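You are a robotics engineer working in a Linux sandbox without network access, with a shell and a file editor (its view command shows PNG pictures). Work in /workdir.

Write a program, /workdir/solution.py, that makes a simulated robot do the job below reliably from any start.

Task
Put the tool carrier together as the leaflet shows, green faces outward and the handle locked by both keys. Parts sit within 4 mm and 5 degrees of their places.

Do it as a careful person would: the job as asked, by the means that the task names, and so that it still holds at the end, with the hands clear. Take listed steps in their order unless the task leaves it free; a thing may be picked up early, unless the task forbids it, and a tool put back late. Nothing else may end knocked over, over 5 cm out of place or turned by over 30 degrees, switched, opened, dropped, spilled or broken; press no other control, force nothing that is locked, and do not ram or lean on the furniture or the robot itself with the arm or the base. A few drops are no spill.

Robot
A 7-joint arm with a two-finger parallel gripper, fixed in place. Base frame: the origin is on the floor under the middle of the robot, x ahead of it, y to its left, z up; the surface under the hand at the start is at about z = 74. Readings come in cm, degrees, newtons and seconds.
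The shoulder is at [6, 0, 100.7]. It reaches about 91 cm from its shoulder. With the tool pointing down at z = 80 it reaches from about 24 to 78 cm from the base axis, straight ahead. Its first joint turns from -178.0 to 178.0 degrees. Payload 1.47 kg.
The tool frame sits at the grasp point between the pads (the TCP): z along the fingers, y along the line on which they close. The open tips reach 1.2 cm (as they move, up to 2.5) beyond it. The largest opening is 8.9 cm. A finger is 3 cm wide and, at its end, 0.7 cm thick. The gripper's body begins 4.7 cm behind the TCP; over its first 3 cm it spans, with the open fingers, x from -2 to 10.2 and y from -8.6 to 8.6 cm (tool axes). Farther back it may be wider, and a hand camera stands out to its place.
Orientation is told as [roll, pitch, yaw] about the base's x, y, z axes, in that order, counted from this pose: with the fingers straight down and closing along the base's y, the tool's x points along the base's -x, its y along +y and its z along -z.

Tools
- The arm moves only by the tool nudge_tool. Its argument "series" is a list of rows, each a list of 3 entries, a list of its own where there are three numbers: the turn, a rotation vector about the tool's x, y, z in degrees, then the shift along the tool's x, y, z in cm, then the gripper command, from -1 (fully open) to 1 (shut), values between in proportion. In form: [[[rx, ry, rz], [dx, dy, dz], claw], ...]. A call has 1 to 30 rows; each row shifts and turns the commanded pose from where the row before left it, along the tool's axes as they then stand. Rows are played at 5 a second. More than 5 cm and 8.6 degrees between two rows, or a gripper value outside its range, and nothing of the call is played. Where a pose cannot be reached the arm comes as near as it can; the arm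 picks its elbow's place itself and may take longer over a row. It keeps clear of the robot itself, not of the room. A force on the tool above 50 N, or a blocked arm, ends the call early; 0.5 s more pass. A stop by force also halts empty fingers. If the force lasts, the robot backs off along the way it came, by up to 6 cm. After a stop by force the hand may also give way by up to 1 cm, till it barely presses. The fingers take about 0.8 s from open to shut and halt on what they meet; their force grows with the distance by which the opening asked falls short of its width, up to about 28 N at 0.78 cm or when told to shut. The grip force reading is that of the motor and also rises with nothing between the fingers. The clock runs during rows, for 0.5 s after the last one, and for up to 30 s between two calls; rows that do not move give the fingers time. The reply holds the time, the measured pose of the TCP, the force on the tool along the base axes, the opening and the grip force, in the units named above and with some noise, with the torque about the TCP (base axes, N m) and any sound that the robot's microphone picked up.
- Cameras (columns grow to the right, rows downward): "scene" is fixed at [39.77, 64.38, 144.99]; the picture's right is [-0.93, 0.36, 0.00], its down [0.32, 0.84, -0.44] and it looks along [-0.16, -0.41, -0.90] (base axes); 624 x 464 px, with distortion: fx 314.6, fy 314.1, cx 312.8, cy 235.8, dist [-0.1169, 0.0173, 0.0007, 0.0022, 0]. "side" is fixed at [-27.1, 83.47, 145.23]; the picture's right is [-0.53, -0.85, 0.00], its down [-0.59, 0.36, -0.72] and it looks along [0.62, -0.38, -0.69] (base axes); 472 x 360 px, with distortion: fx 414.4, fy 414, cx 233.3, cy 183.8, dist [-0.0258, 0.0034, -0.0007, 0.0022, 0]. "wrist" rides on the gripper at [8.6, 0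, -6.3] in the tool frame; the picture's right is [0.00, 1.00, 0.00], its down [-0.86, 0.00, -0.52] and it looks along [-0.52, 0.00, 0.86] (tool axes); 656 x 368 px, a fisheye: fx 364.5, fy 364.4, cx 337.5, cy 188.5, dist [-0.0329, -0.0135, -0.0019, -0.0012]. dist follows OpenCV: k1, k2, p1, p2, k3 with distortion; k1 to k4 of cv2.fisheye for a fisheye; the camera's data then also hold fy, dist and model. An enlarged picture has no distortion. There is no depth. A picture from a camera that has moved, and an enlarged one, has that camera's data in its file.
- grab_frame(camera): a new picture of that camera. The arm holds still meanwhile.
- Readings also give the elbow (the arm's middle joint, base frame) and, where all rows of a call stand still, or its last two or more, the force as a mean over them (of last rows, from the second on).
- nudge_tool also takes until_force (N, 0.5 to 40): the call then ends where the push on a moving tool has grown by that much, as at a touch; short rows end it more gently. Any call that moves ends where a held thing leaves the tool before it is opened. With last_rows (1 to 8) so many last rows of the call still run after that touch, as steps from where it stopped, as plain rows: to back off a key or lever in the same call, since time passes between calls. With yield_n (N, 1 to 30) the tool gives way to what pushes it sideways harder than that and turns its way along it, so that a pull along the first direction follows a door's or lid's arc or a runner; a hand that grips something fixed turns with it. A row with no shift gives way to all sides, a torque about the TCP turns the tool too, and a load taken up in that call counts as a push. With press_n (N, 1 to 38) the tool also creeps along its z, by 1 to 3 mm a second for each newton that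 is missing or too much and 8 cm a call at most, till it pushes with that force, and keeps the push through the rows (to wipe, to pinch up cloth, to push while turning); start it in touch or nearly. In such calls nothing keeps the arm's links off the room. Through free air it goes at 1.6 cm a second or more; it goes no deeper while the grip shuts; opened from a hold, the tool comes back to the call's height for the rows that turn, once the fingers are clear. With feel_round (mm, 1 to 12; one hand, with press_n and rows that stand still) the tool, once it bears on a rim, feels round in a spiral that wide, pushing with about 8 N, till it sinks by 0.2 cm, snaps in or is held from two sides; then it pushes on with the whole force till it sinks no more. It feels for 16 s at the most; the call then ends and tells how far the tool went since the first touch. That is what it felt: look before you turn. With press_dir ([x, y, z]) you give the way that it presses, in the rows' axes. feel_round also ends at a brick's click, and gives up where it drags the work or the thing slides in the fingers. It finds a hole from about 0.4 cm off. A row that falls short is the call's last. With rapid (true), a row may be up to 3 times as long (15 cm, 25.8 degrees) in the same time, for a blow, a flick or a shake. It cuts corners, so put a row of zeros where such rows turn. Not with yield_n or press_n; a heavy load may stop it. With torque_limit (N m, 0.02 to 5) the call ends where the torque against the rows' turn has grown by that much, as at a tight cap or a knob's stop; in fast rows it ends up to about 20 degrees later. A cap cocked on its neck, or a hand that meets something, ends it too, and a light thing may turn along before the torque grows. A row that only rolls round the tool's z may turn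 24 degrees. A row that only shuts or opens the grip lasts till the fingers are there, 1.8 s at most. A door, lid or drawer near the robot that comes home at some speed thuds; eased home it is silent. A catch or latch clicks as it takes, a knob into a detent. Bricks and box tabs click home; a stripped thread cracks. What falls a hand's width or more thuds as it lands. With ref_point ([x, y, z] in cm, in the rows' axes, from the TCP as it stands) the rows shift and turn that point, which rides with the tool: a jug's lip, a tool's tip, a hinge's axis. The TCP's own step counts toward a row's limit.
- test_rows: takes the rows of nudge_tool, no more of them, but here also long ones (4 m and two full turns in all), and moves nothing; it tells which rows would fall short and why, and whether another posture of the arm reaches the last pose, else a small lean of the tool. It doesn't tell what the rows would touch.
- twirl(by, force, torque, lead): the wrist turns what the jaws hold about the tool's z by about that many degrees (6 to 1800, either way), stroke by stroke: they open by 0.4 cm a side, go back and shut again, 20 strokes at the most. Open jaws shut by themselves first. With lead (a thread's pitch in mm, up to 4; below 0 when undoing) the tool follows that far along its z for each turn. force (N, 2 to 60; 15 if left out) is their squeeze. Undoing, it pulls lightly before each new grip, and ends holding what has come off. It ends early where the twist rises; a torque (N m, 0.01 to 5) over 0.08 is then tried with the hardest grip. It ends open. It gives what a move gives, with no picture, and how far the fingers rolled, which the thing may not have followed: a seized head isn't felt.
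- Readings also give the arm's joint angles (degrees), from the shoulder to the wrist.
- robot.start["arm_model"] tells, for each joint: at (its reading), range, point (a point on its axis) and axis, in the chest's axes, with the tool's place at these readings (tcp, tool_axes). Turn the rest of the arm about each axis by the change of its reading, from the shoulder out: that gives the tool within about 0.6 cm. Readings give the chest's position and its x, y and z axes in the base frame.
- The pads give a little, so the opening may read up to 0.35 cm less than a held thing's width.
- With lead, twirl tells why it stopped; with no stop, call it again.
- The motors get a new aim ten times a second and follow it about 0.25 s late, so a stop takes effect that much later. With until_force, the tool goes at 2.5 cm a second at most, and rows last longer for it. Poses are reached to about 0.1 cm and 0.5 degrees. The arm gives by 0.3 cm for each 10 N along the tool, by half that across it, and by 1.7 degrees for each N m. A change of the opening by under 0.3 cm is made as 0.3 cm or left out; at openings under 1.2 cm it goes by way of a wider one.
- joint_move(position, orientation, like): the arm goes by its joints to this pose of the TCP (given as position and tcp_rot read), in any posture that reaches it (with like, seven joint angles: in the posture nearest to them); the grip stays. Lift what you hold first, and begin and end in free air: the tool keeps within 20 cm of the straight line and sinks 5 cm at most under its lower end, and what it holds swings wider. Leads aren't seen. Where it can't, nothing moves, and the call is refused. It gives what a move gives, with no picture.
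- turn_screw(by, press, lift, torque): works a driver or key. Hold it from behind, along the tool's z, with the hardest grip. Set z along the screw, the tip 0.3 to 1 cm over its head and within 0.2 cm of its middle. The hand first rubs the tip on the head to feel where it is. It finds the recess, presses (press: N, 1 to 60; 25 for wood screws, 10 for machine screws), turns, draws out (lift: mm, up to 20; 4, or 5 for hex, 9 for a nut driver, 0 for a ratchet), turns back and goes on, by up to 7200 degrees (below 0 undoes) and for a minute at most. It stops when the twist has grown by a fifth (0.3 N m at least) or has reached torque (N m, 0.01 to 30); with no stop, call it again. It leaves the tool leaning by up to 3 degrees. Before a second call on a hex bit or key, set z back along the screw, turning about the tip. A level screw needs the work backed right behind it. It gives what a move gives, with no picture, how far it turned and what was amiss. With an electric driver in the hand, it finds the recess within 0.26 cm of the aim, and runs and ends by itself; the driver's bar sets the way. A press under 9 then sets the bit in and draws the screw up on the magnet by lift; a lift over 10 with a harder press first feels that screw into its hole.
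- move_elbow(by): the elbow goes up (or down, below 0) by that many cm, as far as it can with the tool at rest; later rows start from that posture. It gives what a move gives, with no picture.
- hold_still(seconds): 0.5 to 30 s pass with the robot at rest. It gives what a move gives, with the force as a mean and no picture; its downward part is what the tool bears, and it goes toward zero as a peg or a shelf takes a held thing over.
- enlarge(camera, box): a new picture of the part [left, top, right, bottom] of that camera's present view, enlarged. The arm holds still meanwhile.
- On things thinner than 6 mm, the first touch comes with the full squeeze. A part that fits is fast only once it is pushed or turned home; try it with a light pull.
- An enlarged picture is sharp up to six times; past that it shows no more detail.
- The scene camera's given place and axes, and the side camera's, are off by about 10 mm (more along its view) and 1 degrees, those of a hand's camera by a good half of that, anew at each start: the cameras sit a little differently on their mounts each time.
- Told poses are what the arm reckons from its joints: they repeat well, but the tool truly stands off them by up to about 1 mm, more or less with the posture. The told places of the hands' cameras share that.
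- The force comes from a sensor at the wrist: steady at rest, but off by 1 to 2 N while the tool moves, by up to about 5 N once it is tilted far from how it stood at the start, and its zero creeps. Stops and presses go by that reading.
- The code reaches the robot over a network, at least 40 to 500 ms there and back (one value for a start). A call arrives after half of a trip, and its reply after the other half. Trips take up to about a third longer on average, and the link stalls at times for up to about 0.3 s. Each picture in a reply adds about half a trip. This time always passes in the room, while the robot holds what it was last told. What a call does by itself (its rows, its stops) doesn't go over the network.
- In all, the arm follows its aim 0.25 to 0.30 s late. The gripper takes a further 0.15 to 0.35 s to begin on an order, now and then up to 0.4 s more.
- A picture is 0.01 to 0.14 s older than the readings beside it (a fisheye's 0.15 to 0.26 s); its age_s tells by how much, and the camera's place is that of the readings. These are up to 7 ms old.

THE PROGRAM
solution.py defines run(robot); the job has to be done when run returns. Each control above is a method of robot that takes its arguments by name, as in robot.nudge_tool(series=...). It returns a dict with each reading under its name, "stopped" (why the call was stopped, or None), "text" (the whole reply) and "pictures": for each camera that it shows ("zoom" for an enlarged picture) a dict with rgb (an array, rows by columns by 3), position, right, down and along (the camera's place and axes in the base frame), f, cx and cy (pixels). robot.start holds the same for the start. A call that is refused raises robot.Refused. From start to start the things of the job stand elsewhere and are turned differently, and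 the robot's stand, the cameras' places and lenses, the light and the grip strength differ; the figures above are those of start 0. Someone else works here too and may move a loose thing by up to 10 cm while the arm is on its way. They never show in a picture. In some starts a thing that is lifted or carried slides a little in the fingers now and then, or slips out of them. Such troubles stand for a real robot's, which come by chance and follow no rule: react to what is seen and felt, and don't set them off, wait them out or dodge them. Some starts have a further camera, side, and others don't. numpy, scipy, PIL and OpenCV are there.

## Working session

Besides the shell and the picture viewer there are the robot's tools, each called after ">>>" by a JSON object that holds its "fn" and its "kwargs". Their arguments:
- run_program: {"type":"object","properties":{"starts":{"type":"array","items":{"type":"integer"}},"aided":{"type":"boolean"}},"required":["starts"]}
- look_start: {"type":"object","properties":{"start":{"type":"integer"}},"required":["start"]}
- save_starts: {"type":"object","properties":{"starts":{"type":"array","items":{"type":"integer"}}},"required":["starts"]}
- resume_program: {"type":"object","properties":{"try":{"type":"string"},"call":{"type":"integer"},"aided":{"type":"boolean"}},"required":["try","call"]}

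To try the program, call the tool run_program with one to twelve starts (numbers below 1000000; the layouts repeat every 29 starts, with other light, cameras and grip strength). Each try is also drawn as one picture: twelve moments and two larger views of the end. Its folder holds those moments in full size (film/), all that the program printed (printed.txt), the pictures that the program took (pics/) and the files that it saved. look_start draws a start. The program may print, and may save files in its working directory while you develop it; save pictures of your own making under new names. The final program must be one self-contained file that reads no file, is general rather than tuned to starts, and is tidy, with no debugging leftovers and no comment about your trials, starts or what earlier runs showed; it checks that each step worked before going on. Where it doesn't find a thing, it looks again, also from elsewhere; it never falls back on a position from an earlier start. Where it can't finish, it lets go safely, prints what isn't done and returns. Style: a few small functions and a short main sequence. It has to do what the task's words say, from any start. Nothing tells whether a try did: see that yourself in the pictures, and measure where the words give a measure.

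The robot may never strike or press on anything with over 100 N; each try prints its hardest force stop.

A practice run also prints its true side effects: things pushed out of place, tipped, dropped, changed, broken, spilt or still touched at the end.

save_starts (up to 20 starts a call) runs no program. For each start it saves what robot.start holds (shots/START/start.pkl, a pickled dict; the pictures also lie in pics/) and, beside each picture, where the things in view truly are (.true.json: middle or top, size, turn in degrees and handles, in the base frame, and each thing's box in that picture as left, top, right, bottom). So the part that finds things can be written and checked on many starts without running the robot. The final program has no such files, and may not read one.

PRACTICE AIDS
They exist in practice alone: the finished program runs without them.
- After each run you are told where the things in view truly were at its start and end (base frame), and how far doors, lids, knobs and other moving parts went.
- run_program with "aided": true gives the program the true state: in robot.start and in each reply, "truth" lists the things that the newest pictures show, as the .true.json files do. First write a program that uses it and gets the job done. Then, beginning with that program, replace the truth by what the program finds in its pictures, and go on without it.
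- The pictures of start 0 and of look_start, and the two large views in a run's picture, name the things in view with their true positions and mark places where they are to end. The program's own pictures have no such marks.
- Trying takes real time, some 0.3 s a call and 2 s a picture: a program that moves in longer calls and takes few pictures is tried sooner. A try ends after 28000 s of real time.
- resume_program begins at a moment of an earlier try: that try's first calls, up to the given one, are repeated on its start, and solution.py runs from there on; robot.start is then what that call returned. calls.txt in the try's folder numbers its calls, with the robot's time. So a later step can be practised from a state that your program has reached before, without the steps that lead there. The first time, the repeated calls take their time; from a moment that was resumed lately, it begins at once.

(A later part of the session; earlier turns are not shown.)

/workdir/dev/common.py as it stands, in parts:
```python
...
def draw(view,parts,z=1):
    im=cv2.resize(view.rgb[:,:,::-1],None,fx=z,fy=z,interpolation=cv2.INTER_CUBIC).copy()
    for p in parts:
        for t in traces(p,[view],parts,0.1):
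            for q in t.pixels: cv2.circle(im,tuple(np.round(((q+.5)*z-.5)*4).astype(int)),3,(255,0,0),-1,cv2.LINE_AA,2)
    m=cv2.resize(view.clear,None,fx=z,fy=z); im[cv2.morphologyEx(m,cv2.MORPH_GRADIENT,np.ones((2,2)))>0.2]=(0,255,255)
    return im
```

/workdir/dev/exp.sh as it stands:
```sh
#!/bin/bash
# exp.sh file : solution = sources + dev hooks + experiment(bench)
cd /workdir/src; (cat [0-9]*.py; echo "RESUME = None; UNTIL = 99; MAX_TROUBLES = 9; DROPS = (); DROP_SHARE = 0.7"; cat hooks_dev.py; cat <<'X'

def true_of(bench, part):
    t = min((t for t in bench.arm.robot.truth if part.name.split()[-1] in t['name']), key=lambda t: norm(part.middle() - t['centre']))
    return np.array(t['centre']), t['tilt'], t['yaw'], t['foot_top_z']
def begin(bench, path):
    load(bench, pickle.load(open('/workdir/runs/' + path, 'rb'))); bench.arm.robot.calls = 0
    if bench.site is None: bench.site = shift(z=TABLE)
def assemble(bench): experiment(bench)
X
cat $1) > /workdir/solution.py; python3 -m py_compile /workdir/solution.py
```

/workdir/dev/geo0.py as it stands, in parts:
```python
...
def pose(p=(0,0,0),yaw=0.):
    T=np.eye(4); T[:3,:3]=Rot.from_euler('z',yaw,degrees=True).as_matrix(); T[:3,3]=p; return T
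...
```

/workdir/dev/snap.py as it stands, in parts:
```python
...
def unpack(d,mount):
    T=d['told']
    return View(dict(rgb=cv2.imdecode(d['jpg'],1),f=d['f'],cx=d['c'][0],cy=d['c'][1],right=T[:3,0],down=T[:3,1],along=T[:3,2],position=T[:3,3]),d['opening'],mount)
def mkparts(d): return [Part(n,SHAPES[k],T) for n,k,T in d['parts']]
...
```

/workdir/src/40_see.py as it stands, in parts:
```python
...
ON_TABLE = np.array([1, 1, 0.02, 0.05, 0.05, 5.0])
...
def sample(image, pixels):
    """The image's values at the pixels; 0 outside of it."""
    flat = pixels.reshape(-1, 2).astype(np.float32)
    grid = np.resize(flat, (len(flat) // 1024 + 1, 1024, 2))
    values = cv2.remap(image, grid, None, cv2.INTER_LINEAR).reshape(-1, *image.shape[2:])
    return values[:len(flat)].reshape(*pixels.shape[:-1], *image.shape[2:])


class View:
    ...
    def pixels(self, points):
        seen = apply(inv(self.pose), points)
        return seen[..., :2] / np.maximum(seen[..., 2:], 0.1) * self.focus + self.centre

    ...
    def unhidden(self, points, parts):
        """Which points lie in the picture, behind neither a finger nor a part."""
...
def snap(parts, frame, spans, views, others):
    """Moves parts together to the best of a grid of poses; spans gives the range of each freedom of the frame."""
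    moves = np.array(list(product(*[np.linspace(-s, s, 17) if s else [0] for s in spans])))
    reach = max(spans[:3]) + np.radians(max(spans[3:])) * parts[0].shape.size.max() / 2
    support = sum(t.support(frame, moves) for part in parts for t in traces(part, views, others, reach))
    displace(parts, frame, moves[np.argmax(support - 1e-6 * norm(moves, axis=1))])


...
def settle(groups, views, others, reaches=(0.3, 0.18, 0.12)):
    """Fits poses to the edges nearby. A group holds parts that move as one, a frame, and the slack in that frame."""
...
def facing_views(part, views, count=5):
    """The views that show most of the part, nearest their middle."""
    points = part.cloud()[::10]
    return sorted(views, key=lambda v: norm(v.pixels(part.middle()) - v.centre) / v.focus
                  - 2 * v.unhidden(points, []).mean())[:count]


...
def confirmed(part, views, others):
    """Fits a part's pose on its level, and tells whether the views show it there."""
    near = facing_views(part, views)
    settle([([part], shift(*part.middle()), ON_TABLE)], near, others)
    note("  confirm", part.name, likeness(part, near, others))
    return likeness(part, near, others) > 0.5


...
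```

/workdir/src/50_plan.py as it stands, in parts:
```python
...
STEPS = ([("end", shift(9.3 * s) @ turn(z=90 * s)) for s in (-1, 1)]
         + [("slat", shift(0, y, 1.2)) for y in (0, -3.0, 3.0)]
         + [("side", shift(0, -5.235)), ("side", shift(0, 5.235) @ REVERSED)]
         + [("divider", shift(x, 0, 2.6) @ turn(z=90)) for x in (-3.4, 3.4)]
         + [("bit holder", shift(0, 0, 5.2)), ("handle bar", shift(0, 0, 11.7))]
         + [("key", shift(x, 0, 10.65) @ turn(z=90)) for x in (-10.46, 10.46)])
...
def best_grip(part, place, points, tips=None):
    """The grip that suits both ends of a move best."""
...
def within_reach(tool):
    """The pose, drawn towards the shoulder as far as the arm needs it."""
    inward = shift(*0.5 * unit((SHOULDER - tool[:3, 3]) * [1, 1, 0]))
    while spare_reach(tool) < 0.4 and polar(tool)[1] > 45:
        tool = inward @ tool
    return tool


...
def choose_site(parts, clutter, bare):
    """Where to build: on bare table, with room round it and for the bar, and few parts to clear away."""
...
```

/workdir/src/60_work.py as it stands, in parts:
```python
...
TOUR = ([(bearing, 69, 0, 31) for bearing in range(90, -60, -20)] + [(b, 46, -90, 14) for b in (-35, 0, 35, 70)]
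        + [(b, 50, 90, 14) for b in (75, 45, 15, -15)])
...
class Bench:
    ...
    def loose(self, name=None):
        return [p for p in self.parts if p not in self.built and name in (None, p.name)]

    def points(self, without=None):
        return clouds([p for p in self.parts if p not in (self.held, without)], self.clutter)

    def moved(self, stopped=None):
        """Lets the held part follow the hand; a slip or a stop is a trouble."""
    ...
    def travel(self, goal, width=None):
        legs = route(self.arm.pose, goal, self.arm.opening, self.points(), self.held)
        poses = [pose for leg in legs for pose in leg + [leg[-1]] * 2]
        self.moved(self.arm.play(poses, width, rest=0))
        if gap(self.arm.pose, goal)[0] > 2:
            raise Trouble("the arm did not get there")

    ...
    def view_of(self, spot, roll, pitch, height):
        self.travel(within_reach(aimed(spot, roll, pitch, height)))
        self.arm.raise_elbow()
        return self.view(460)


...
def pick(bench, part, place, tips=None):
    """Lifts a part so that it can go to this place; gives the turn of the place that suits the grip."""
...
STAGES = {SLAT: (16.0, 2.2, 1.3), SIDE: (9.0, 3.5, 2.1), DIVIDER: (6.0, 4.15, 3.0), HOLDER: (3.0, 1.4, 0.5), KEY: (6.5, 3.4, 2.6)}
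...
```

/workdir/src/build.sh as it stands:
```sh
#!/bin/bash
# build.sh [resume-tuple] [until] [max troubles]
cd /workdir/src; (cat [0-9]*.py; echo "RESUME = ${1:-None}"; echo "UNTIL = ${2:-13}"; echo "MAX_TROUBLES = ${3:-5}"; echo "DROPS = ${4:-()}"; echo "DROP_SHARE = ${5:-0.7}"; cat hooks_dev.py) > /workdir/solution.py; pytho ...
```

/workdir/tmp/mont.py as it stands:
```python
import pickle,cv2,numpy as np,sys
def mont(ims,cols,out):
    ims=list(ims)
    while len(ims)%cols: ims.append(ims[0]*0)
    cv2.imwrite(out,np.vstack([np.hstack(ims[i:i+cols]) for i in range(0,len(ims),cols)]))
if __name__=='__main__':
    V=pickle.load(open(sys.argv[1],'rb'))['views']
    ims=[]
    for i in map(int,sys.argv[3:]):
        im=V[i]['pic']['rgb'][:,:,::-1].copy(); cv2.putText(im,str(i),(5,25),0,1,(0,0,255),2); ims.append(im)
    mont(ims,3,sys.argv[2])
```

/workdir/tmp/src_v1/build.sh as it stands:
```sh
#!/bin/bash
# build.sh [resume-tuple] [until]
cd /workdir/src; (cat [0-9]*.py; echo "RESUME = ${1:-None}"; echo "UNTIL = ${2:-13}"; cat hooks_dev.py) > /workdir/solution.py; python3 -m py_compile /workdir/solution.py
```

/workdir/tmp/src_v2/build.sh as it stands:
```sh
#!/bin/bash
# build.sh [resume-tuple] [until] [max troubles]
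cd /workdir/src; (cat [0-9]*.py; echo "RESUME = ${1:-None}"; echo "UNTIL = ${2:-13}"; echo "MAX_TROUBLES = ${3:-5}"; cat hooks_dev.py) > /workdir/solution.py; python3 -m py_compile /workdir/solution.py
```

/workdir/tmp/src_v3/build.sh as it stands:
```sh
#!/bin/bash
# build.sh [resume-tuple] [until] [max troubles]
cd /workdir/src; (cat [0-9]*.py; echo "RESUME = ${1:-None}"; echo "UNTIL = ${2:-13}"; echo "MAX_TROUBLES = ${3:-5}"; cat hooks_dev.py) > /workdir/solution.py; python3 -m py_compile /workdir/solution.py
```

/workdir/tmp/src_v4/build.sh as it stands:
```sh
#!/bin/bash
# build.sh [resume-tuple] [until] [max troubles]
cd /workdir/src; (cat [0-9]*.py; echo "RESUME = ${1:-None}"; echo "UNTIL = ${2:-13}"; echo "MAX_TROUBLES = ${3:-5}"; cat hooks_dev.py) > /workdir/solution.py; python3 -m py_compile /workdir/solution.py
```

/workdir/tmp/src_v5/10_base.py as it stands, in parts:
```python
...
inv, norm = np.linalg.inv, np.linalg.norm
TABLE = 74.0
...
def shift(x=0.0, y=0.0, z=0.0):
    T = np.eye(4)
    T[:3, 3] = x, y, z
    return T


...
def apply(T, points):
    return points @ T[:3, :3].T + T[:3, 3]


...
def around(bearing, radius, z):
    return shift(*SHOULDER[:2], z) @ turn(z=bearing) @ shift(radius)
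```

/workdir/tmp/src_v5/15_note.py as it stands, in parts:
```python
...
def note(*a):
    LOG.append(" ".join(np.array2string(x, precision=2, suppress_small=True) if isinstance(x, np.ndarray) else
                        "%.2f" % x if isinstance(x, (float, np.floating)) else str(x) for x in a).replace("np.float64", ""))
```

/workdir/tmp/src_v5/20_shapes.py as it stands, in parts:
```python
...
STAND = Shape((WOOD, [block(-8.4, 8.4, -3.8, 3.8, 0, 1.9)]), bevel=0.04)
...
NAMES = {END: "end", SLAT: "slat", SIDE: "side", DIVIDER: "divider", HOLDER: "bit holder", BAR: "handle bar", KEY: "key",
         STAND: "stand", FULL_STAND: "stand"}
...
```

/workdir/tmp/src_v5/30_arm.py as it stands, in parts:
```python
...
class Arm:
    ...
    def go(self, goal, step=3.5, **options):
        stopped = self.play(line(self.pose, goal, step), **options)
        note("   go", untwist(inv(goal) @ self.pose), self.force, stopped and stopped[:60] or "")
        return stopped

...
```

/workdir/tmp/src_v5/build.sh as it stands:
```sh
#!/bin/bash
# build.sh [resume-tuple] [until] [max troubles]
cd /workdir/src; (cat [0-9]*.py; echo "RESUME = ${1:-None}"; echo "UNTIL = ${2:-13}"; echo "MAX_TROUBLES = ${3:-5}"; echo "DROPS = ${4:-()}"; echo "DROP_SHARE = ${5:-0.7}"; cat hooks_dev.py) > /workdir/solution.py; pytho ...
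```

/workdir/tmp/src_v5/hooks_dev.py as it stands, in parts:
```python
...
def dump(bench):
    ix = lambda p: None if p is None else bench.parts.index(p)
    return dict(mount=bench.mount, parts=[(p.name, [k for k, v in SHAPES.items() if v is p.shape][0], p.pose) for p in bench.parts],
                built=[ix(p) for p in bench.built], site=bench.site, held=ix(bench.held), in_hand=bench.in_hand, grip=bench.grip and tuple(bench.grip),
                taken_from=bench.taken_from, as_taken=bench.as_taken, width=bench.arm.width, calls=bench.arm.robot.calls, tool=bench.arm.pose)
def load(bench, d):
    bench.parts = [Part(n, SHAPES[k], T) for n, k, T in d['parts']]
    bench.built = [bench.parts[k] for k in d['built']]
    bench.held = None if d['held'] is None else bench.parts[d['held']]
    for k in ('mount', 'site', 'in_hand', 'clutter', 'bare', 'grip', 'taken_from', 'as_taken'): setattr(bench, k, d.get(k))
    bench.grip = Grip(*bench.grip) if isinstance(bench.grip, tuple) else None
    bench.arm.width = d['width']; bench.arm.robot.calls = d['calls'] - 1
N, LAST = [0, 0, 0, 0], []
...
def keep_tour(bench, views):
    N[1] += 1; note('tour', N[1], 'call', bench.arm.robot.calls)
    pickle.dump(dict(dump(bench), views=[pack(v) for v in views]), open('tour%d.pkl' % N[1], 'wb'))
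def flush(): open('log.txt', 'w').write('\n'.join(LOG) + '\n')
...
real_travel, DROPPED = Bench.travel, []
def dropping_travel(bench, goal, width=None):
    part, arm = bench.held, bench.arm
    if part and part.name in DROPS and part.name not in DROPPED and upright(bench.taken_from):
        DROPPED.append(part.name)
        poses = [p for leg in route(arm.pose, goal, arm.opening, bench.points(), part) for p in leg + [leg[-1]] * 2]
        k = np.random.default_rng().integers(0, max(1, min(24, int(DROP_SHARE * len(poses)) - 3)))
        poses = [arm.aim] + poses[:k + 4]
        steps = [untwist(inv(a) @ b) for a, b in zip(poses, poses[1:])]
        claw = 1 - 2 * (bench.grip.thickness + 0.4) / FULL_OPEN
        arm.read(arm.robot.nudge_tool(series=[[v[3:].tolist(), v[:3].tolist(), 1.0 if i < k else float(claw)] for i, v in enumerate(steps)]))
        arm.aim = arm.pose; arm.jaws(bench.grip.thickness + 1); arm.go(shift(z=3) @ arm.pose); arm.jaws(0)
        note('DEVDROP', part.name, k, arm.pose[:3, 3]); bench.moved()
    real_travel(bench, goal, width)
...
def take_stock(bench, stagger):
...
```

```bash
cd /workdir; grep -h "^pick" runs/0[234]*/log.txt | awk '{n=$2; c=$3; if (n=="bit"||n=="handle") c=$4; if (c>3) print FILENAME, $0}' | cut -c1-110 | head -20; cat > tmp/e_drop.py <<'E'
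def tour_only(bench):
    bench.moved(bench.arm.go(within_reach(shift(z=113 - bench.arm.pose[2, 3]) @ bench.arm.pose)))
    views = tuple(bench.view_of(around(bearing - 7 * N[1] % 11, radius, TABLE)[:3, 3], roll, pitch, 47) for bearing, radius, roll, pitch in TOUR)
    keep_tour(bench, views)
    pickle.dump(bench.arm.robot.truth, open('truth%d.pkl' % N[1], 'wb'))
    for t in bench.arm.robot.truth:
        if t['tilt'] > 2 or t['foot_top_z'][0] > 74.55: note('  TRUE', t['name'], t['centre'], t['tilt'], t['foot_top_z'])
    bench.parts = [p for p in bench.parts if p.shape is STAND or confirmed(p, views, bench.parts)]
    flush()
def experiment(bench):
    global DROPS
    DROPS = tuple(NAMES.values())
    take_stock(bench, 0)
    bench.site = choose_site(bench.parts, bench.clutter, bench.bare)[1]
    pickle.dump(dict(dump(bench), clutter=bench.clutter, bare=bench.bare), open('state0.pkl', 'wb'))
    rng = np.random.default_rng()
    for group in (['key', 'handle bar', 'slat', 'end'], ['divider', 'side', 'bit holder'], ['divider', 'key', 'side']):
        for name in group:
            DROPPED.clear()
            place = bench.site @ dict(STEPS)[name]
            try:
                if not bench.loose(name): continue
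                part = min(bench.loose(name), key=lambda p: best_grip(p, place, bench.points(p)).cost)
                flip = pick(bench, part, place)
                bench.travel(shift(z=STAGES.get(part.shape, [4.5])[0]) @ place @ flip @ inv(bench.in_hand))
            except Trouble as t:
                note('TROUBLE', t); bench.held = None
                bench.arm.go(shift(z=6) @ bench.arm.pose, 1)
        tour_only(bench)
E
sed -i 's/k = np.random.default_rng().integers(0, max(1, min(24, int(DROP_SHARE \* len(poses)) - 3)))/k = np.random.default_rng().integers(0, max(1, min(14, int(DROP_SHARE * len(poses)) - 3)))/' src/hooks_dev.py; dev/exp.sh /workdir/tmp/e_drop.py
```

```text
- pick handle bar 11.57 [-13.57   0.     2.97] 55.00 3.80 0 [ 89.6   56.46  76.97 -40.41 -35.65 -41.88]
- pick handle bar 3.32 [12.37  0.    3.16] 20.00 3.80 -8 [ 33.8   65.32  77.2  150.51   9.85  17.42]
- pick slat 20.66 [4.18 0.   3.49] -11.00 5.00 0 [ -47.32   77.98   77.49 -132.63    8.09   -7.45]
- pick slat 11.74 [-4.18  0.    3.49] -11.00 5.00 0 [ 40.58  41.85  79.14 -84.3   11.66   1.14]
- pick slat 11.12 [4.18 0.   3.49] -11.00 5.00 0 [ 46.8   59.15  77.49  94.05 -10.97  -0.78]
- pick slat 11.02 [-4.18  0.    3.49] -11.00 5.00 0 [ 51.13  52.12  77.49  75.2  -10.64   2.81]
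- pick handle bar 11.66 [-13.57   0.     2.97] 55.00 2.70 0 [ 95.21  68.12  76.99 -54.33 -44.68 -32.07]
- pick handle bar 11.63 [-13.57   0.     2.97] 55.00 2.70 0 [ 95.24  68.07  76.99 -54.   -44.49 -32.33]
- pick handle bar 11.60 [-13.57   0.     2.97] 55.00 2.70 0 [ 95.27  68.    77.   -53.67 -44.31 -32.58]
- pick handle bar 11.44 [-4.49  0.    3.13] 45.00 2.70 0 [ 89.49  73.8   77.14 -48.61 -33.76 -29.76]
- pick handle bar 13.62 [2.7  0.   2.78] 0.00 3.80 -8 [ 81.99  73.24  76.77 145.9    0.    -0.  ]
- pick handle bar 11.57 [-4.49  0.    3.13] 45.00 3.80 0 [ 83.21  63.54  77.12 -40.09 -28.97 -34.43]
- pick handle bar 11.44 [-4.49  0.    3.13] 45.00 3.80 0 [ 89.46  73.8   77.14 -48.62 -33.76 -29.75]
- pick handle bar 13.62 [2.7  0.   2.78] 0.00 3.80 -8 [ 81.99  73.24  76.77 145.9    0.    -0.  ]
- pick side 11.13 [-0.69  0.    3.88] [0. 0. 1.] [-1. -0. -0.] 3.20 0 [ 71.91  60.26  77.86 -18.5  -14.28 -42.
- pick side 11.75 [-0.19  2.03  3.2 ] [0. 1. 0.] [-1. -0. -0.] 8.40 0 [ 75.84  59.07  76.68 -31.42  13.04  21.
```

>>> {"fn": "run_program", "kwargs": {"starts": [3,7,12,16,22,26], "aided": true}}

```text
start 3: the program ran to its end; ended at 579 s after 264 calls; force stops 0; side effects: none; picture: runs/043_start3/film.png
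truly, at the start (base frame, cm): carrier end middle [56.7, 12.1, 81.5], turned -83.0 degrees; carrier end middle [58.3, -25.5, 81.5], turned -164.0 degrees; floor slat middle [38.8, -10.8, 74.7], turned -26.0 degrees; floor slat middle [41.5, -21.7, 74.7], turned -12.0 degrees; floor slat middle [39.0, -34.6, 74.7], turned 26.0 degrees; carrier side middle [49.7, 22.6, 77.2], turned 9.0 degrees; carrier divider middle [37.4, 12.6, 76.4], turned -2.0 degrees; handle key middle [37.1, 3.8, 77.3], turned -2.0 degrees; carrier side middle [43.5, 28.1, 77.2], turned -178.0 degrees; carrier divider middle [42.2, 12.5, 76.4], turned -2.0 degrees; handle key middle [41.9, 3.7, 77.3], turned -2.0 degrees; bit holder middle [58.9, 0.1, 74.8], turned -143.0 degrees; handle bar middle [47.8, 35.5, 75.1], turned 4.0 degrees; slotted stand middle [39.7, 10.2, 74.9], turned -92.0 degrees
truly, at the end (base frame, cm): carrier end middle [56.7, 12.2, 81.5], turned -84.0 degrees; carrier end middle [58.3, -25.5, 81.5], turned -164.0 degrees; floor slat middle [39.6, -11.8, 74.7], turned -49.0 degrees; floor slat middle [41.5, -21.7, 74.7], turned -12.0 degrees; floor slat middle [39.0, -34.6, 74.7], turned 26.0 degrees; carrier side middle [49.9, 22.4, 77.2], turned 9.0 degrees; carrier divider middle [51.4, 5.2, 74.4], turned 122.0 degrees; handle key middle [45.6, -5.0, 74.4], turned -169.0 degrees; carrier side middle [43.4, 28.2, 77.2], turned -177.0 degrees; carrier divider middle [42.3, 12.9, 77.1], turned -2.0 degrees; handle key middle [41.5, 3.9, 77.3], turned -2.0 degrees; bit holder middle [58.7, -0.1, 74.8], turned -146.0 degrees; handle bar middle [47.8, 35.5, 75.1], turned 4.0 degrees; carrier leaflet middle [77.0, 3.0, 87.3], turned -95.0 degrees
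Not done: end, end, slat, slat, slat, side, side, divider, divider, bit holder, handle bar, key, key

start 7: the program ran to its end; ended at 480 s after 243 calls; force stops 0; side effects: none; picture: runs/043_start7/film.png
truly, at the start (base frame, cm): carrier end middle [38.1, 54.9, 81.5], turned -28.0 degrees; carrier end middle [59.5, 35.2, 81.5], turned -142.0 degrees; floor slat middle [43.6, 27.1, 74.7], turned 40.0 degrees; floor slat middle [52.4, 24.6, 74.7], turned 40.0 degrees; floor slat middle [56.6, 13.5, 74.7], turned 36.0 degrees; carrier side middle [18.7, 59.4, 77.2], turned 49.0 degrees; carrier divider middle [19.6, 45.6, 76.4], turned 31.0 degrees; handle key middle [24.2, 38.1, 77.3], turned 31.0 degrees; carrier side middle [13.2, 62.6, 77.2], turned -130.0 degrees; carrier divider middle [23.7, 48.1, 76.4], turned 31.0 degrees; handle key middle [28.3, 40.5, 77.3], turned 31.0 degrees; bit holder middle [42.1, 43.8, 74.8], turned 133.0 degrees; handle bar middle [7.0, 66.3, 75.1], turned -137.0 degrees; walnut rail middle [64.5, 8.6, 74.9], turned 44.0 degrees
truly, at the end (base frame, cm): carrier end middle [28.0, 58.1, 75.4], turned 3.0 degrees; carrier end middle [59.5, 35.2, 81.5], turned -142.0 degrees; floor slat middle [43.6, 27.1, 74.7], turned 40.0 degrees; floor slat middle [51.8, 23.7, 74.7], turned 41.0 degrees; floor slat middle [56.6, 13.5, 74.7], turned 36.0 degrees; carrier side middle [16.5, 61.3, 74.6], turned 49.0 degrees; carrier divider middle [33.2, 33.5, 75.9], turned 85.0 degrees; handle key middle [15.6, 6.1, 5.0], turned -49.0 degrees; carrier side middle [10.7, 64.7, 76.0], turned -133.0 degrees; carrier divider middle [23.8, 48.1, 76.4], turned 31.0 degrees; handle key middle [27.2, 39.9,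 77.7], turned 31.0 degrees; bit holder middle [42.5, 39.7, 74.8], turned 129.0 degrees; handle bar middle [6.7, 65.4, 75.1], turned -136.0 degrees; walnut rail middle [70.2, 3.0, 74.9], turned 46.0 degrees
truly, parts that move: third grey pliers jaw turns from 0 (shut) to 28 (open) degrees: 13.1 at the start, 13.1 to 13.1 on the way, 13.1 at the end
Not done: end, end, slat, slat, slat, side, side, divider, divider, bit holder, handle bar, key, key

start 12: the program ran to its end; ended at 558 s after 270 calls; force stops 0; side effects: none; picture: runs/043_start12/film.png
truly, at the start (base frame, cm): carrier end middle [32.0, 56.3, 81.5], turned -41.0 degrees; carrier end middle [63.8, 29.9, 81.5], turned -132.0 degrees; floor slat middle [47.0, 23.3, 74.7], turned -139.0 degrees; floor slat middle [40.1, 48.9, 74.7], turned 5.0 degrees; floor slat middle [54.4, 17.6, 74.7], turned 41.0 degrees; carrier side middle [23.9, 63.1, 77.2], turned 46.0 degrees; carrier divider middle [27.5, 37.7, 76.4], turned 49.0 degrees; handle key middle [34.1, 31.9, 77.3], turned 49.0 degrees; carrier side middle [17.7, 65.5, 77.2], turned -129.0 degrees; carrier divider middle [30.7, 41.3, 76.4], turned 49.0 degrees; handle key middle [37.3, 35.5, 77.3], turned 49.0 degrees; bit holder middle [56.0, 10.6, 74.8], turned -146.0 degrees; handle bar middle [14.4, 70.5, 75.1], turned 48.0 degrees; slotted stand middle [30.9, 37.9, 74.9], turned -41.0 degrees
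truly, at the end (base frame, cm): carrier end middle [37.1, 64.3, 75.4], turned 157.0 degrees; carrier end middle [63.8, 29.9, 81.5], turned -132.0 degrees; floor slat middle [47.0, 23.3, 74.7], turned -139.0 degrees; floor slat middle [40.9, 49.6, 74.7], turned -22.0 degrees; floor slat middle [54.3, 17.6, 74.7], turned 40.0 degrees; carrier side middle [26.0, 60.8, 75.6], turned 49.0 degrees; carrier divider middle [22.5, 32.8, 74.4], turned 61.0 degrees; handle key middle [29.4, 27.5, 74.4], turned 179.0 degrees; carrier side middle [22.2, 63.0, 75.5], turned -131.0 degrees; carrier divider middle [32.6, 43.8, 75.3], turned -132.0 degrees; handle key middle [40.2, 38.0, 75.1], turned 79.0 degrees; bit holder middle [54.1, 13.9, 74.8], turned -140.0 degrees; handle bar middle [14.4, 70.5, 75.1], turned 48.0 degrees; walnut rail middle [70.2, 3.0, 74.9], turned 46.0 degrees
Not done: end, end, slat, slat, slat, side, side, divider, divider, bit holder, handle bar, key, key

start 16: the program ran to its end; ended at 465 s after 245 calls; force stops 0; side effects: none; picture: runs/043_start16/film.png
truly, at the start (base frame, cm): carrier end middle [30.9, 59.3, 81.5], turned -77.0 degrees; carrier end middle [63.0, 39.2, 81.5], turned -130.0 degrees; floor slat middle [47.0, 52.2, 74.7], turned -142.0 degrees; floor slat middle [44.5, 29.5, 74.7], turned 45.0 degrees; floor slat middle [52.7, 24.7, 74.7], turned 57.0 degrees; carrier side middle [21.7, 62.3, 77.2], turned 40.0 degrees; carrier divider middle [21.7, 43.9, 76.4], turned 55.0 degrees; handle key middle [28.9, 38.9, 77.3], turned 55.0 degrees; carrier side middle [15.0, 66.4, 77.2], turned -140.0 degrees; carrier divider middle [24.5, 47.9, 76.4], turned 55.0 degrees; handle key middle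 [31.7, 42.8, 77.3], turned 55.0 degrees; bit holder middle [42.3, 35.8, 74.8], turned 40.0 degrees; handle bar middle [17.7, 79.4, 75.1], turned -132.0 degrees; slotted stand middle [25.1, 44.5, 74.9], turned -35.0 degrees
truly, at the end (base frame, cm): carrier end middle [31.9, 58.2, 81.5], turned -64.0 degrees; carrier end middle [63.0, 39.2, 81.5], turned -130.0 degrees; floor slat middle [43.3, 54.3, 74.7], turned -141.0 degrees; floor slat middle [44.5, 29.5, 74.7], turned 45.0 degrees; floor slat middle [52.7, 24.7, 74.7], turned 57.0 degrees; carrier side middle [23.4, 60.2, 74.6], turned 38.0 degrees; carrier divider middle [29.5, 51.7, 75.1], turned 103.0 degrees; handle key middle [28.6, 38.5, 77.3], turned 56.0 degrees; carrier side middle [11.9, 68.9, 74.6], turned -134.0 degrees; carrier divider middle [28.7, 53.6, 75.0], turned 103.0 degrees; handle key middle [32.0, 50.1, 75.9], turned 9.0 degrees; bit holder middle [40.5, 45.3, 74.8], turned 10.0 degrees; handle bar middle [16.5, 69.3, 76.1], turned -129.0 degrees
Not done: end, end, slat, slat, slat, side, side, divider, divider, bit holder, handle bar, key, key

start 22: the program ran to its end; ended at 548 s after 257 calls; force stops 0; side effects: none; picture: runs/043_start22/film.png
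truly, at the start (base frame, cm): carrier end middle [47.9, 24.0, 81.5], turned -68.0 degrees; carrier end middle [59.1, -3.6, 81.5], turned -177.0 degrees; floor slat middle [38.3, -5.4, 74.7], turned -1.0 degrees; floor slat middle [45.1, -13.1, 74.7], turned -4.0 degrees; floor slat middle [49.1, -26.8, 74.7], turned 3.0 degrees; carrier side middle [42.1, 35.4, 77.2], turned 1.0 degrees; carrier divider middle [32.7, 9.7, 76.4], turned -3.0 degrees; handle key middle [32.3, 0.9, 77.3], turned -3.0 degrees; carrier side middle [52.1, 41.6, 77.2], turned -179.0 degrees; carrier divider middle [37.5, 9.4, 76.4], turned -3.0 degrees; handle key middle [37.1, 0.6, 77.3], turned -3.0 degrees; bit holder middle [52.1, 11.4, 74.8], turned 129.0 degrees; handle bar middle [51.8, 46.3, 75.1], turned 176.0 degrees; slotted stand middle [35.0, 7.2, 74.9], turned -93.0 degrees; carrier leaflet middle [75.5, 9.9, 87.3], turned -94.0 degrees
truly, at the end (base frame, cm): carrier end middle [47.9, 24.0, 81.5], turned -68.0 degrees; carrier end middle [57.9, -2.1, 81.5], turned 163.0 degrees; floor slat middle [38.3, -5.4, 74.7], turned -1.0 degrees; floor slat middle [45.1, -13.1, 74.7], turned -4.0 degrees; floor slat middle [49.2, -26.7, 74.7], turned 4.0 degrees; carrier side middle [43.5, 33.6, 77.2], turned -24.0 degrees; carrier divider middle [34.1, 11.2, 77.8], turned 0.0 degrees; handle key middle [31.8, 0.9, 77.3], turned -3.0 degrees; carrier side middle [51.7, 45.2, 75.8], turned 179.0 degrees; carrier divider middle [43.6, 12.4, 75.9], turned 43.0 degrees; handle key middle [37.0, -3.0, 75.2], turned 94.0 degrees; bit holder middle [50.7, 10.9, 74.8], turned 123.0 degrees; handle bar middle [57.5, 48.8, 75.1], turned 177.0 degrees; soccer ball middle [75.8, -24.0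, 84.2], turned -93.0 degrees; carrier leaflet middle [75.5, 9.9, 87.3], turned -94.0 degrees
truly, parts that move: third grey pliers jaw turns from 0 (shut) to 28 (open) degrees: 12 at the start, 12 to 12 on the way, 12 at the end
Not done: end, end, slat, slat, slat, side, side, divider, divider, bit holder, handle bar, key, key

start 26: the program ran to its end; ended at 590 s after 252 calls; force stops 0; side effects: none; picture: runs/043_start26/film.png
truly, at the start (base frame, cm): carrier end middle [25.0, 53.7, 81.5], turned -12.0 degrees; carrier end middle [52.1, 29.5, 81.5], turned -139.0 degrees; floor slat middle [37.5, 47.8, 74.7], turned 75.0 degrees; floor slat middle [42.8, 19.4, 74.7], turned 41.0 degrees; floor slat middle [58.3, 15.4, 74.7], turned 58.0 degrees; carrier side middle [19.0, 60.5, 77.2], turned 44.0 degrees; carrier divider middle [19.3, 33.6, 76.4], turned 65.0 degrees; handle key middle [27.3, 29.9, 77.3], turned 65.0 degrees; carrier side middle [18.5, 69.2, 77.2], turned -136.0 degrees; carrier divider middle [21.3, 37.9, 76.4], turned 65.0 degrees; handle key middle [29.3, 34.2, 77.3], turned 65.0 degrees; bit holder middle [36.7, 25.2, 74.8], turned -99.0 degrees; handle bar middle [13.1, 70.1, 75.1], turned -134.0 degrees; slotted stand middle [22.5, 34.7, 74.9], turned -25.0 degrees
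truly, at the end (base frame, cm): carrier end middle [16.3, 56.5, 75.4], turned 6.0 degrees; carrier end middle [46.2, 36.5, 81.5], turned -105.0 degrees; floor slat middle [45.6, 48.5, 74.7], turned 88.0 degrees; floor slat middle [42.8, 19.4, 74.7], turned 41.0 degrees; floor slat middle [58.3, 15.4, 74.7], turned 58.0 degrees; carrier side middle [14.9, 45.7, 75.5], turned 4.0 degrees; carrier divider middle [18.9, 33.6, 77.1], turned 66.0 degrees; handle key middle [27.2, 29.4, 77.3], turned 66.0 degrees; carrier side middle [20.8, 62.6, 76.0], turned -112.0 degrees; carrier divider middle [21.3, 37.8, 76.4], turned 66.0 degrees; handle key middle [29.1, 33.8, 77.3], turned 66.0 degrees; bit holder middle [39.3, 29.7, 74.8], turned -99.0 degrees; handle bar middle [13.1, 70.1, 75.1], turned -134.0 degrees; walnut rail middle [66.6, -0.6, 74.9], turned 46.0 degrees; walnut rail middle [72.3, -6.2, 74.9], turned 45.0 degrees; walnut rail middle [61.0, 5.1, 74.9], turned 44.0 degrees
Not done: end, end, slat, slat, slat, side, side, divider, divider, bit holder, handle bar, key, key
```

```bash
cd /workdir; for s in 3 7 12 16 22 26; do echo "-- $s"; grep -h "DEVDROP\|TRUE\|^tour\|TROUBLE" runs/043_start$s/log.txt | grep -v "slipped\|leaflet\|walnut\|ball\|plier" | sed 's/carrier //; s/handle //; s/floor //; s/  */ /g' | awk '/DEVDROP/{printf "drop %s %s; ", $2, $3; next} /TRUE/{$1=""; k=$0; if (!(k in seen)) print "   " k; seen[k]=1; next} {print}' ; done; cat dev/common.py
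```

```text
-- 3
tour 1 call 40
drop key 11; TROUBLE the fingers did not get round the bar
drop slat 8; TROUBLE the end is not where it was
tour 2 call 115
    key [45.7, -4.8, 74.4] 90 [74.0, 74.8]
drop divider 12; drop side 0; drop bit holder; tour 3 call 190
    divider [51.4, 5.2, 74.4] 90 [74.0, 74.8]
    key [45.6, -5.0, 74.4] 90 [74.0, 74.8]
drop divider 1; drop key 2; drop side 3; tour 4 call 264
    divider [42.3, 12.9, 77.1] 9 [74.5, 79.7]
    key [41.5, 3.9, 77.3] 15 [74.4, 80.2]
-- 7
tour 1 call 36
drop key 6; drop bar 5; drop slat 4; drop end 0; tour 2 call 122
    end [28.0, 58.1, 75.4] 90 [74.0, 76.8]
    side [16.5, 61.3, 74.6] 90 [74.0, 75.2]
    key [15.6, 6.1, 5.0] 90 [4.6, 5.4]
    side [10.7, 64.7, 76.0] 70 [74.0, 77.9]
drop divider 11; drop bit holder; tour 3 call 184
TROUBLE the divider is not where it was
drop key 0; tour 4 call 243
    key [27.2, 39.9, 77.7] 35 [75.2, 80.3]
-- 12
tour 1 call 37
drop key 3; TROUBLE the fingers did not get round the bar
drop slat 2; drop end 7; tour 2 call 118
    end [37.1, 64.3, 75.4] 90 [74.0, 76.8]
    key [29.4, 27.5, 74.4] 90 [74.0, 74.8]
drop divider 0; drop side 3; drop bit holder; tour 3 call 196
    divider [32.6, 43.8, 75.3] 122 [74.0, 76.7]
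    bit holder [54.1, 13.9, 74.8] 180 [74.0, 75.6]
drop divider 2; drop key 9; drop side 5; tour 4 call 270
    side [26.0, 60.8, 75.6] 71 [74.0, 77.2]
    divider [22.5, 32.8, 74.4] 90 [74.0, 74.8]
    side [22.2, 63.0, 75.5] 73 [74.0, 77.1]
    key [40.2, 38.0, 75.1] 85 [73.7, 76.6]
-- 16
tour 1 call 41
drop key 0; drop bar 9; drop slat 3; TROUBLE the end is not where it was
tour 2 call 118
    slat [43.3, 54.3, 74.7] 180 [74.0, 75.4]
    side [23.4, 60.2, 74.6] 90 [74.0, 75.2]
    key [28.6, 38.6, 77.3] 15 [74.5, 80.1]
    side [11.9, 68.9, 74.6] 90 [74.0, 75.2]
    bar [16.5, 69.3, 76.1] 90 [75.2, 77.0]
drop divider 8; drop bit holder; tour 3 call 181
    key [28.7, 38.6, 77.3] 15 [74.5, 80.1]
    bit holder [40.5, 45.3, 74.8] 180 [74.0, 75.6]
drop divider 8; drop key 10; tour 4 call 245
    divider [29.5, 51.7, 75.1] 70 [74.0, 76.3]
    key [28.6, 38.5, 77.3] 15 [74.5, 80.1]
    divider [28.7, 53.6, 75.0] 70 [74.0, 76.0]
    key [32.0, 50.1, 75.9] 53 [73.2, 78.5]
-- 22
tour 1 call 39
drop key 3; TROUBLE the bar is not where it was
drop end 6; tour 2 call 117
    key [31.8, 0.9, 77.3] 15 [74.5, 80.1]
    key [37.0, -3.0, 75.2] 90 [74.0, 76.4]
drop divider 5; drop side 10; drop bit holder; tour 3 call 195
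    divider [34.1, 11.2, 77.8] 0 [75.9, 79.7]
    bit holder [50.7, 10.9, 74.8] 180 [74.0, 75.6]
drop divider 9; drop side 1; tour 4 call 257
    side [51.7, 45.2, 75.8] 70 [74.0, 77.5]
-- 26
tour 1 call 37
drop key 3; TROUBLE the fingers did not get round the bar
drop slat 3; drop end 7; tour 2 call 120
    key [27.1, 29.4, 77.3] 15 [74.5, 80.1]
drop divider 2; drop side 12; TROUBLE the bit holder is not where it was
tour 3 call 190
    end [16.3, 56.5, 75.4] 90 [74.0, 76.8]
    side [14.9, 45.7, 75.5] 107 [74.0, 77.0]
    divider [18.9, 33.6, 77.1] 9 [74.5, 79.7]
    key [27.2, 29.4, 77.3] 15 [74.5, 80.1]
drop key 0; drop side 5; tour 4 call 252
    side [20.8, 62.6, 76.0] 91 [74.0, 78.0]
    key [29.1, 33.8, 77.3] 15 [74.5, 80.1]
import os,sys,pickle,json,time,glob
sys.path.insert(0,'/workdir'); sys.path.insert(0,'/workdir/tmp')
import numpy as np, cv2
import solution as S
from solution import *
from mont import mont
from lay import things
NAMES_T={'carrier end':'end','floor slat':'slat','carrier side':'side','bit holder':'bit holder','handle bar':'handle bar','slotted stand':'stand','carrier divider':'divider','handle key':'key'}
def true_pose(t):
    n=NAMES_T[t['name']]; T=shift(*t['centre'][:2],t['foot_top_z'][0])@turn(z=t['yaw'])
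    if n=='end': T=T@shift(-0.7)@turn(z=-90)
    if n in('divider','key'): T=T@turn(z=90)
    return n,T
def draw(view,parts,z=1):
    im=cv2.resize(view.rgb[:,:,::-1],None,fx=z,fy=z,interpolation=cv2.INTER_CUBIC).copy()
    for p in parts:
        for t in traces(p,[view],parts,0.1):
            for q in t.pixels: cv2.circle(im,tuple(np.round(((q+.5)*z-.5)*4).astype(int)),3,(255,0,0),-1,cv2.LINE_AA,2)
    m=cv2.resize(view.clear,None,fx=z,fy=z); im[cv2.morphologyEx(m,cv2.MORPH_GRADIENT,np.ones((2,2)))>0.2]=(0,255,255)
    return im
```

```bash
cd /workdir/dev; cat > tour.py <<'E'
from common import *
from snap import unpack, mkparts
def load_tour(run,k):
    d=pickle.load(open(f'/workdir/runs/{run}/tour{k}.pkl','rb'))
    views=tuple(unpack(v,d['mount']) for v in d['views'])
    tp=f'/workdir/runs/{run}/truth{k}.pkl'
    return d,views,mkparts(d),(pickle.load(open(tp,'rb')) if os.path.exists(tp) else None)
def crop(v,spot,parts=(),r=150,z=1):
    im=draw(v,parts,z) if parts else cv2.resize(v.rgb[:,:,::-1],None,fx=z,fy=z)
    c=(v.pixels(np.array(spot,float))*z).astype(int); im=cv2.copyMakeBorder(im,r,r,r,r,0)
    c=np.clip(c,0,[im.shape[1]-2*r,im.shape[0]-2*r]); return im[c[1]:c[1]+2*r,c[0]:c[0]+2*r].copy()
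def best_views(views,spot,n): return sorted(views,key=lambda v:norm(v.pixels(np.array(spot,float))-v.centre)-300*v.unhidden(np.array([spot],float),[])[0])[:n]
if __name__=='__main__':
    ims=[]
    for a in sys.argv[1:]:
        s,k,x,y=a.split(','); d,views,parts,tr=load_tour('043_start'+s,int(k)); spot=[float(x),float(y),75.5]
        ims+=[crop(v,spot) for v in best_views(views,spot,5)]
    mont(ims,5,'../tmp/m.png')
E
python3 tour.py 16,4,29,48 12,4,33,42 22,4,36,6 26,4,19,56; grep -n "there end" -B3 ../runs/043_start3/log.txt | cut -c1-150
```

```text
63-   go [-0.08 -0.03 -0.03  0.   -0.    0.  ] [-0.3 -0.1 -0.3] 
64-pick end 0.00 [ 0.    0.   13.53] [0. 0. 1.] [0. 0. 1.] 3.40 0 [-25.62  58.79  87.55 -48.27  -0.    -0.  ] [-23.27  62.79  87.53 -28.     0.     0.
65-  sight end [ 0.08  0.04  0.   -0.01  0.01  0.19]
66:  there end 0.46 #7
67-   go [ 0.01 -0.02 -0.03 -0.    0.39  0.1 ] [-0.1 -0.2  0. ] 
68:  there end 0.43 #8
```

View /workdir/tmp/m.png

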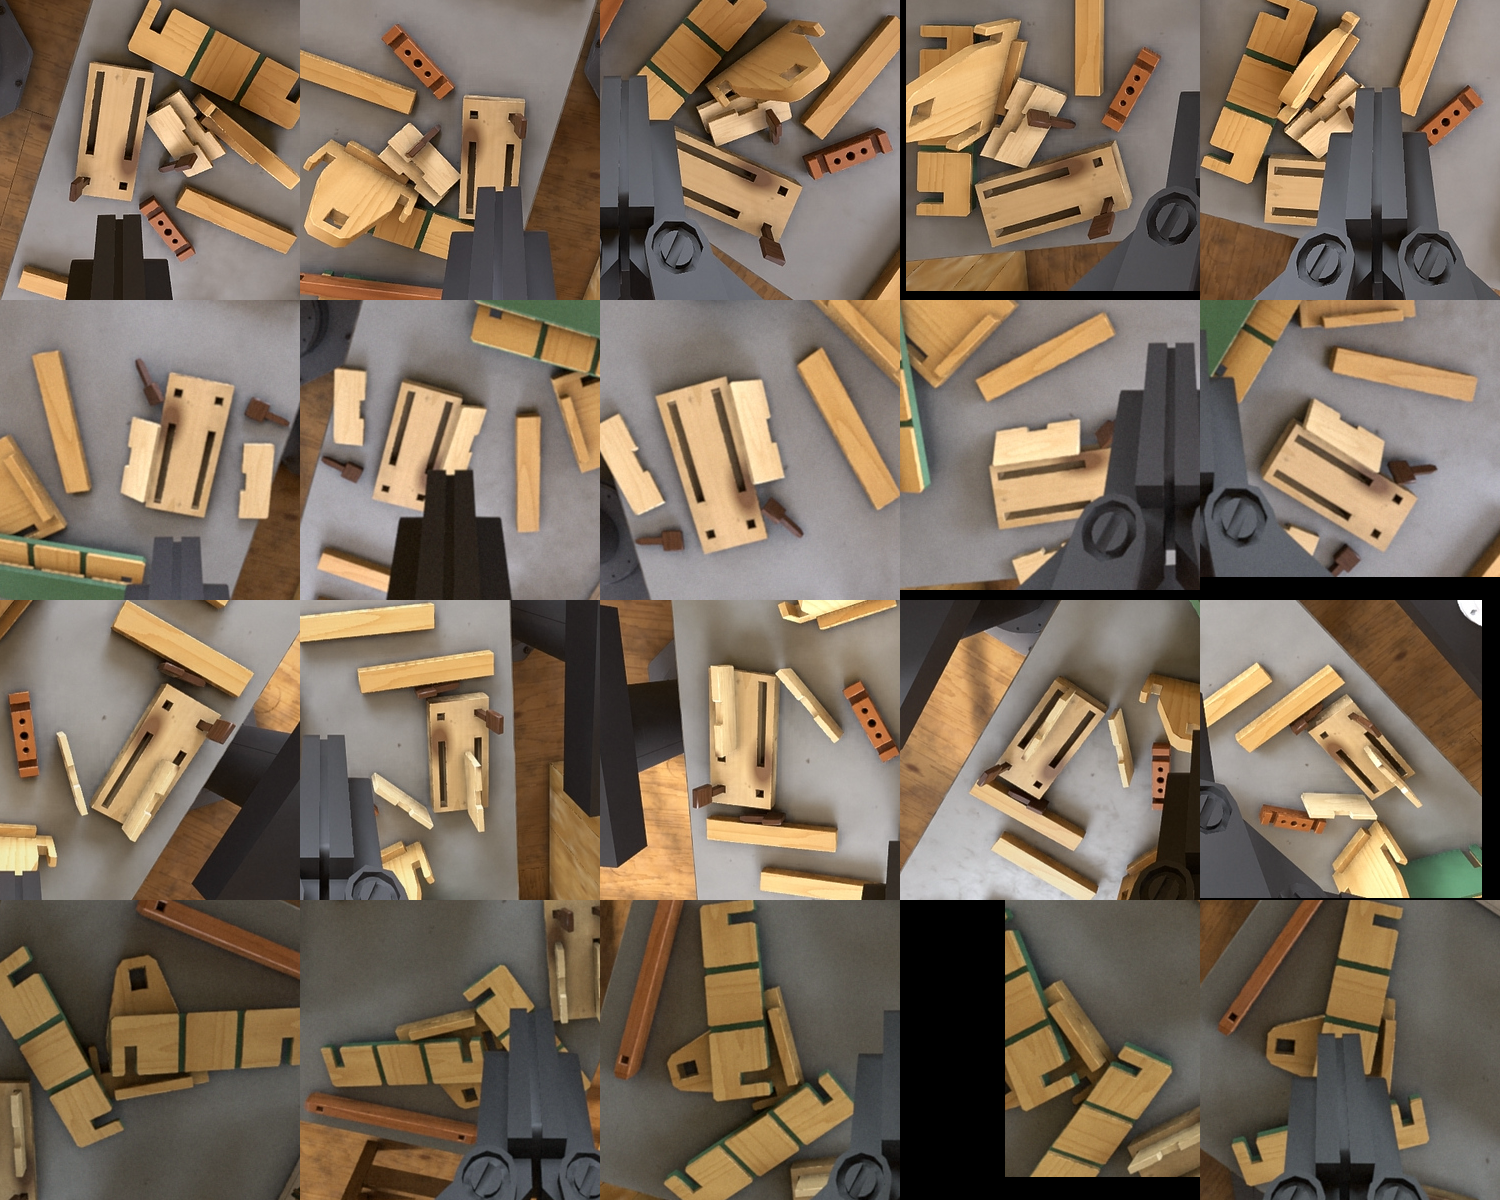

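```bash
cd /workdir/dev; ../src/build.sh; cat > t_stand.py <<'E'
from tour import *
ims=[]
for run,k in (('043_start12',4),('043_start16',4),('043_start22',4),('043_start3',4)):
    d,views,parts,tr=load_tour(run,k); st=[p for p in parts if p.shape is STAND][0]
    near=facing_views(st,views,5); snap([st],st.pose,[1.5,1.5,0,0,0,6],near,[st]); settle([([st],st.pose,ON_TABLE)],near,[st])
    X,Y=np.meshgrid(np.arange(-9,9,0.02),np.arange(-4.5,4.5,0.02)); P=apply(st.pose,np.dstack([X,Y,X*0+1.9]))
    im=np.median([sample(v.rgb,v.pixels(P)) for v in near],0).astype(np.uint8); ims.append(im[:,:,::-1].copy())
    g=im.astype(float).sum(2)
    def cross(prof,t):
        m=(np.percentile(prof,85)+prof.min())/2; i=np.where(np.diff((prof<m).astype(int)))[0]; return t[i].round(2)
    if k==4 and run[-2:] in('12','16'):
        for y in (-2.4,2.4): print('x',cross(g[abs(Y[:,0]-y)<0.15].mean(0),X[0]))
        for x in (-4,6.4): print('y',cross(g[:,abs(X[0]-x)<0.2].mean(1),Y[:,0]))
mont(ims,2,'../tmp/m.png')
E
python3 t_stand.py; cp ../tmp/m.png ../tmp/m1.png; python3 snap.py 043_start3 7 8
```

```text
x [-8.5  -7.24  2.76  5.98  6.84]
x [-8.82 -8.56 -7.42 -7.34 -7.14  2.84  5.96  6.82]
y [-3.82 -2.82 -1.94  1.92  2.94]
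y [-2.82 -1.96  1.94  2.9   3.86]
x [-6.98  2.8   5.76  6.94]
x [-8.42 -7.56 -7.24 -6.96  2.86  5.9   6.9 ]
y [-4.36 -3.8  -2.88 -1.92  1.94  2.9   3.84]
y [-4.4  -1.9   1.92  2.9   3.9   4.04]
```

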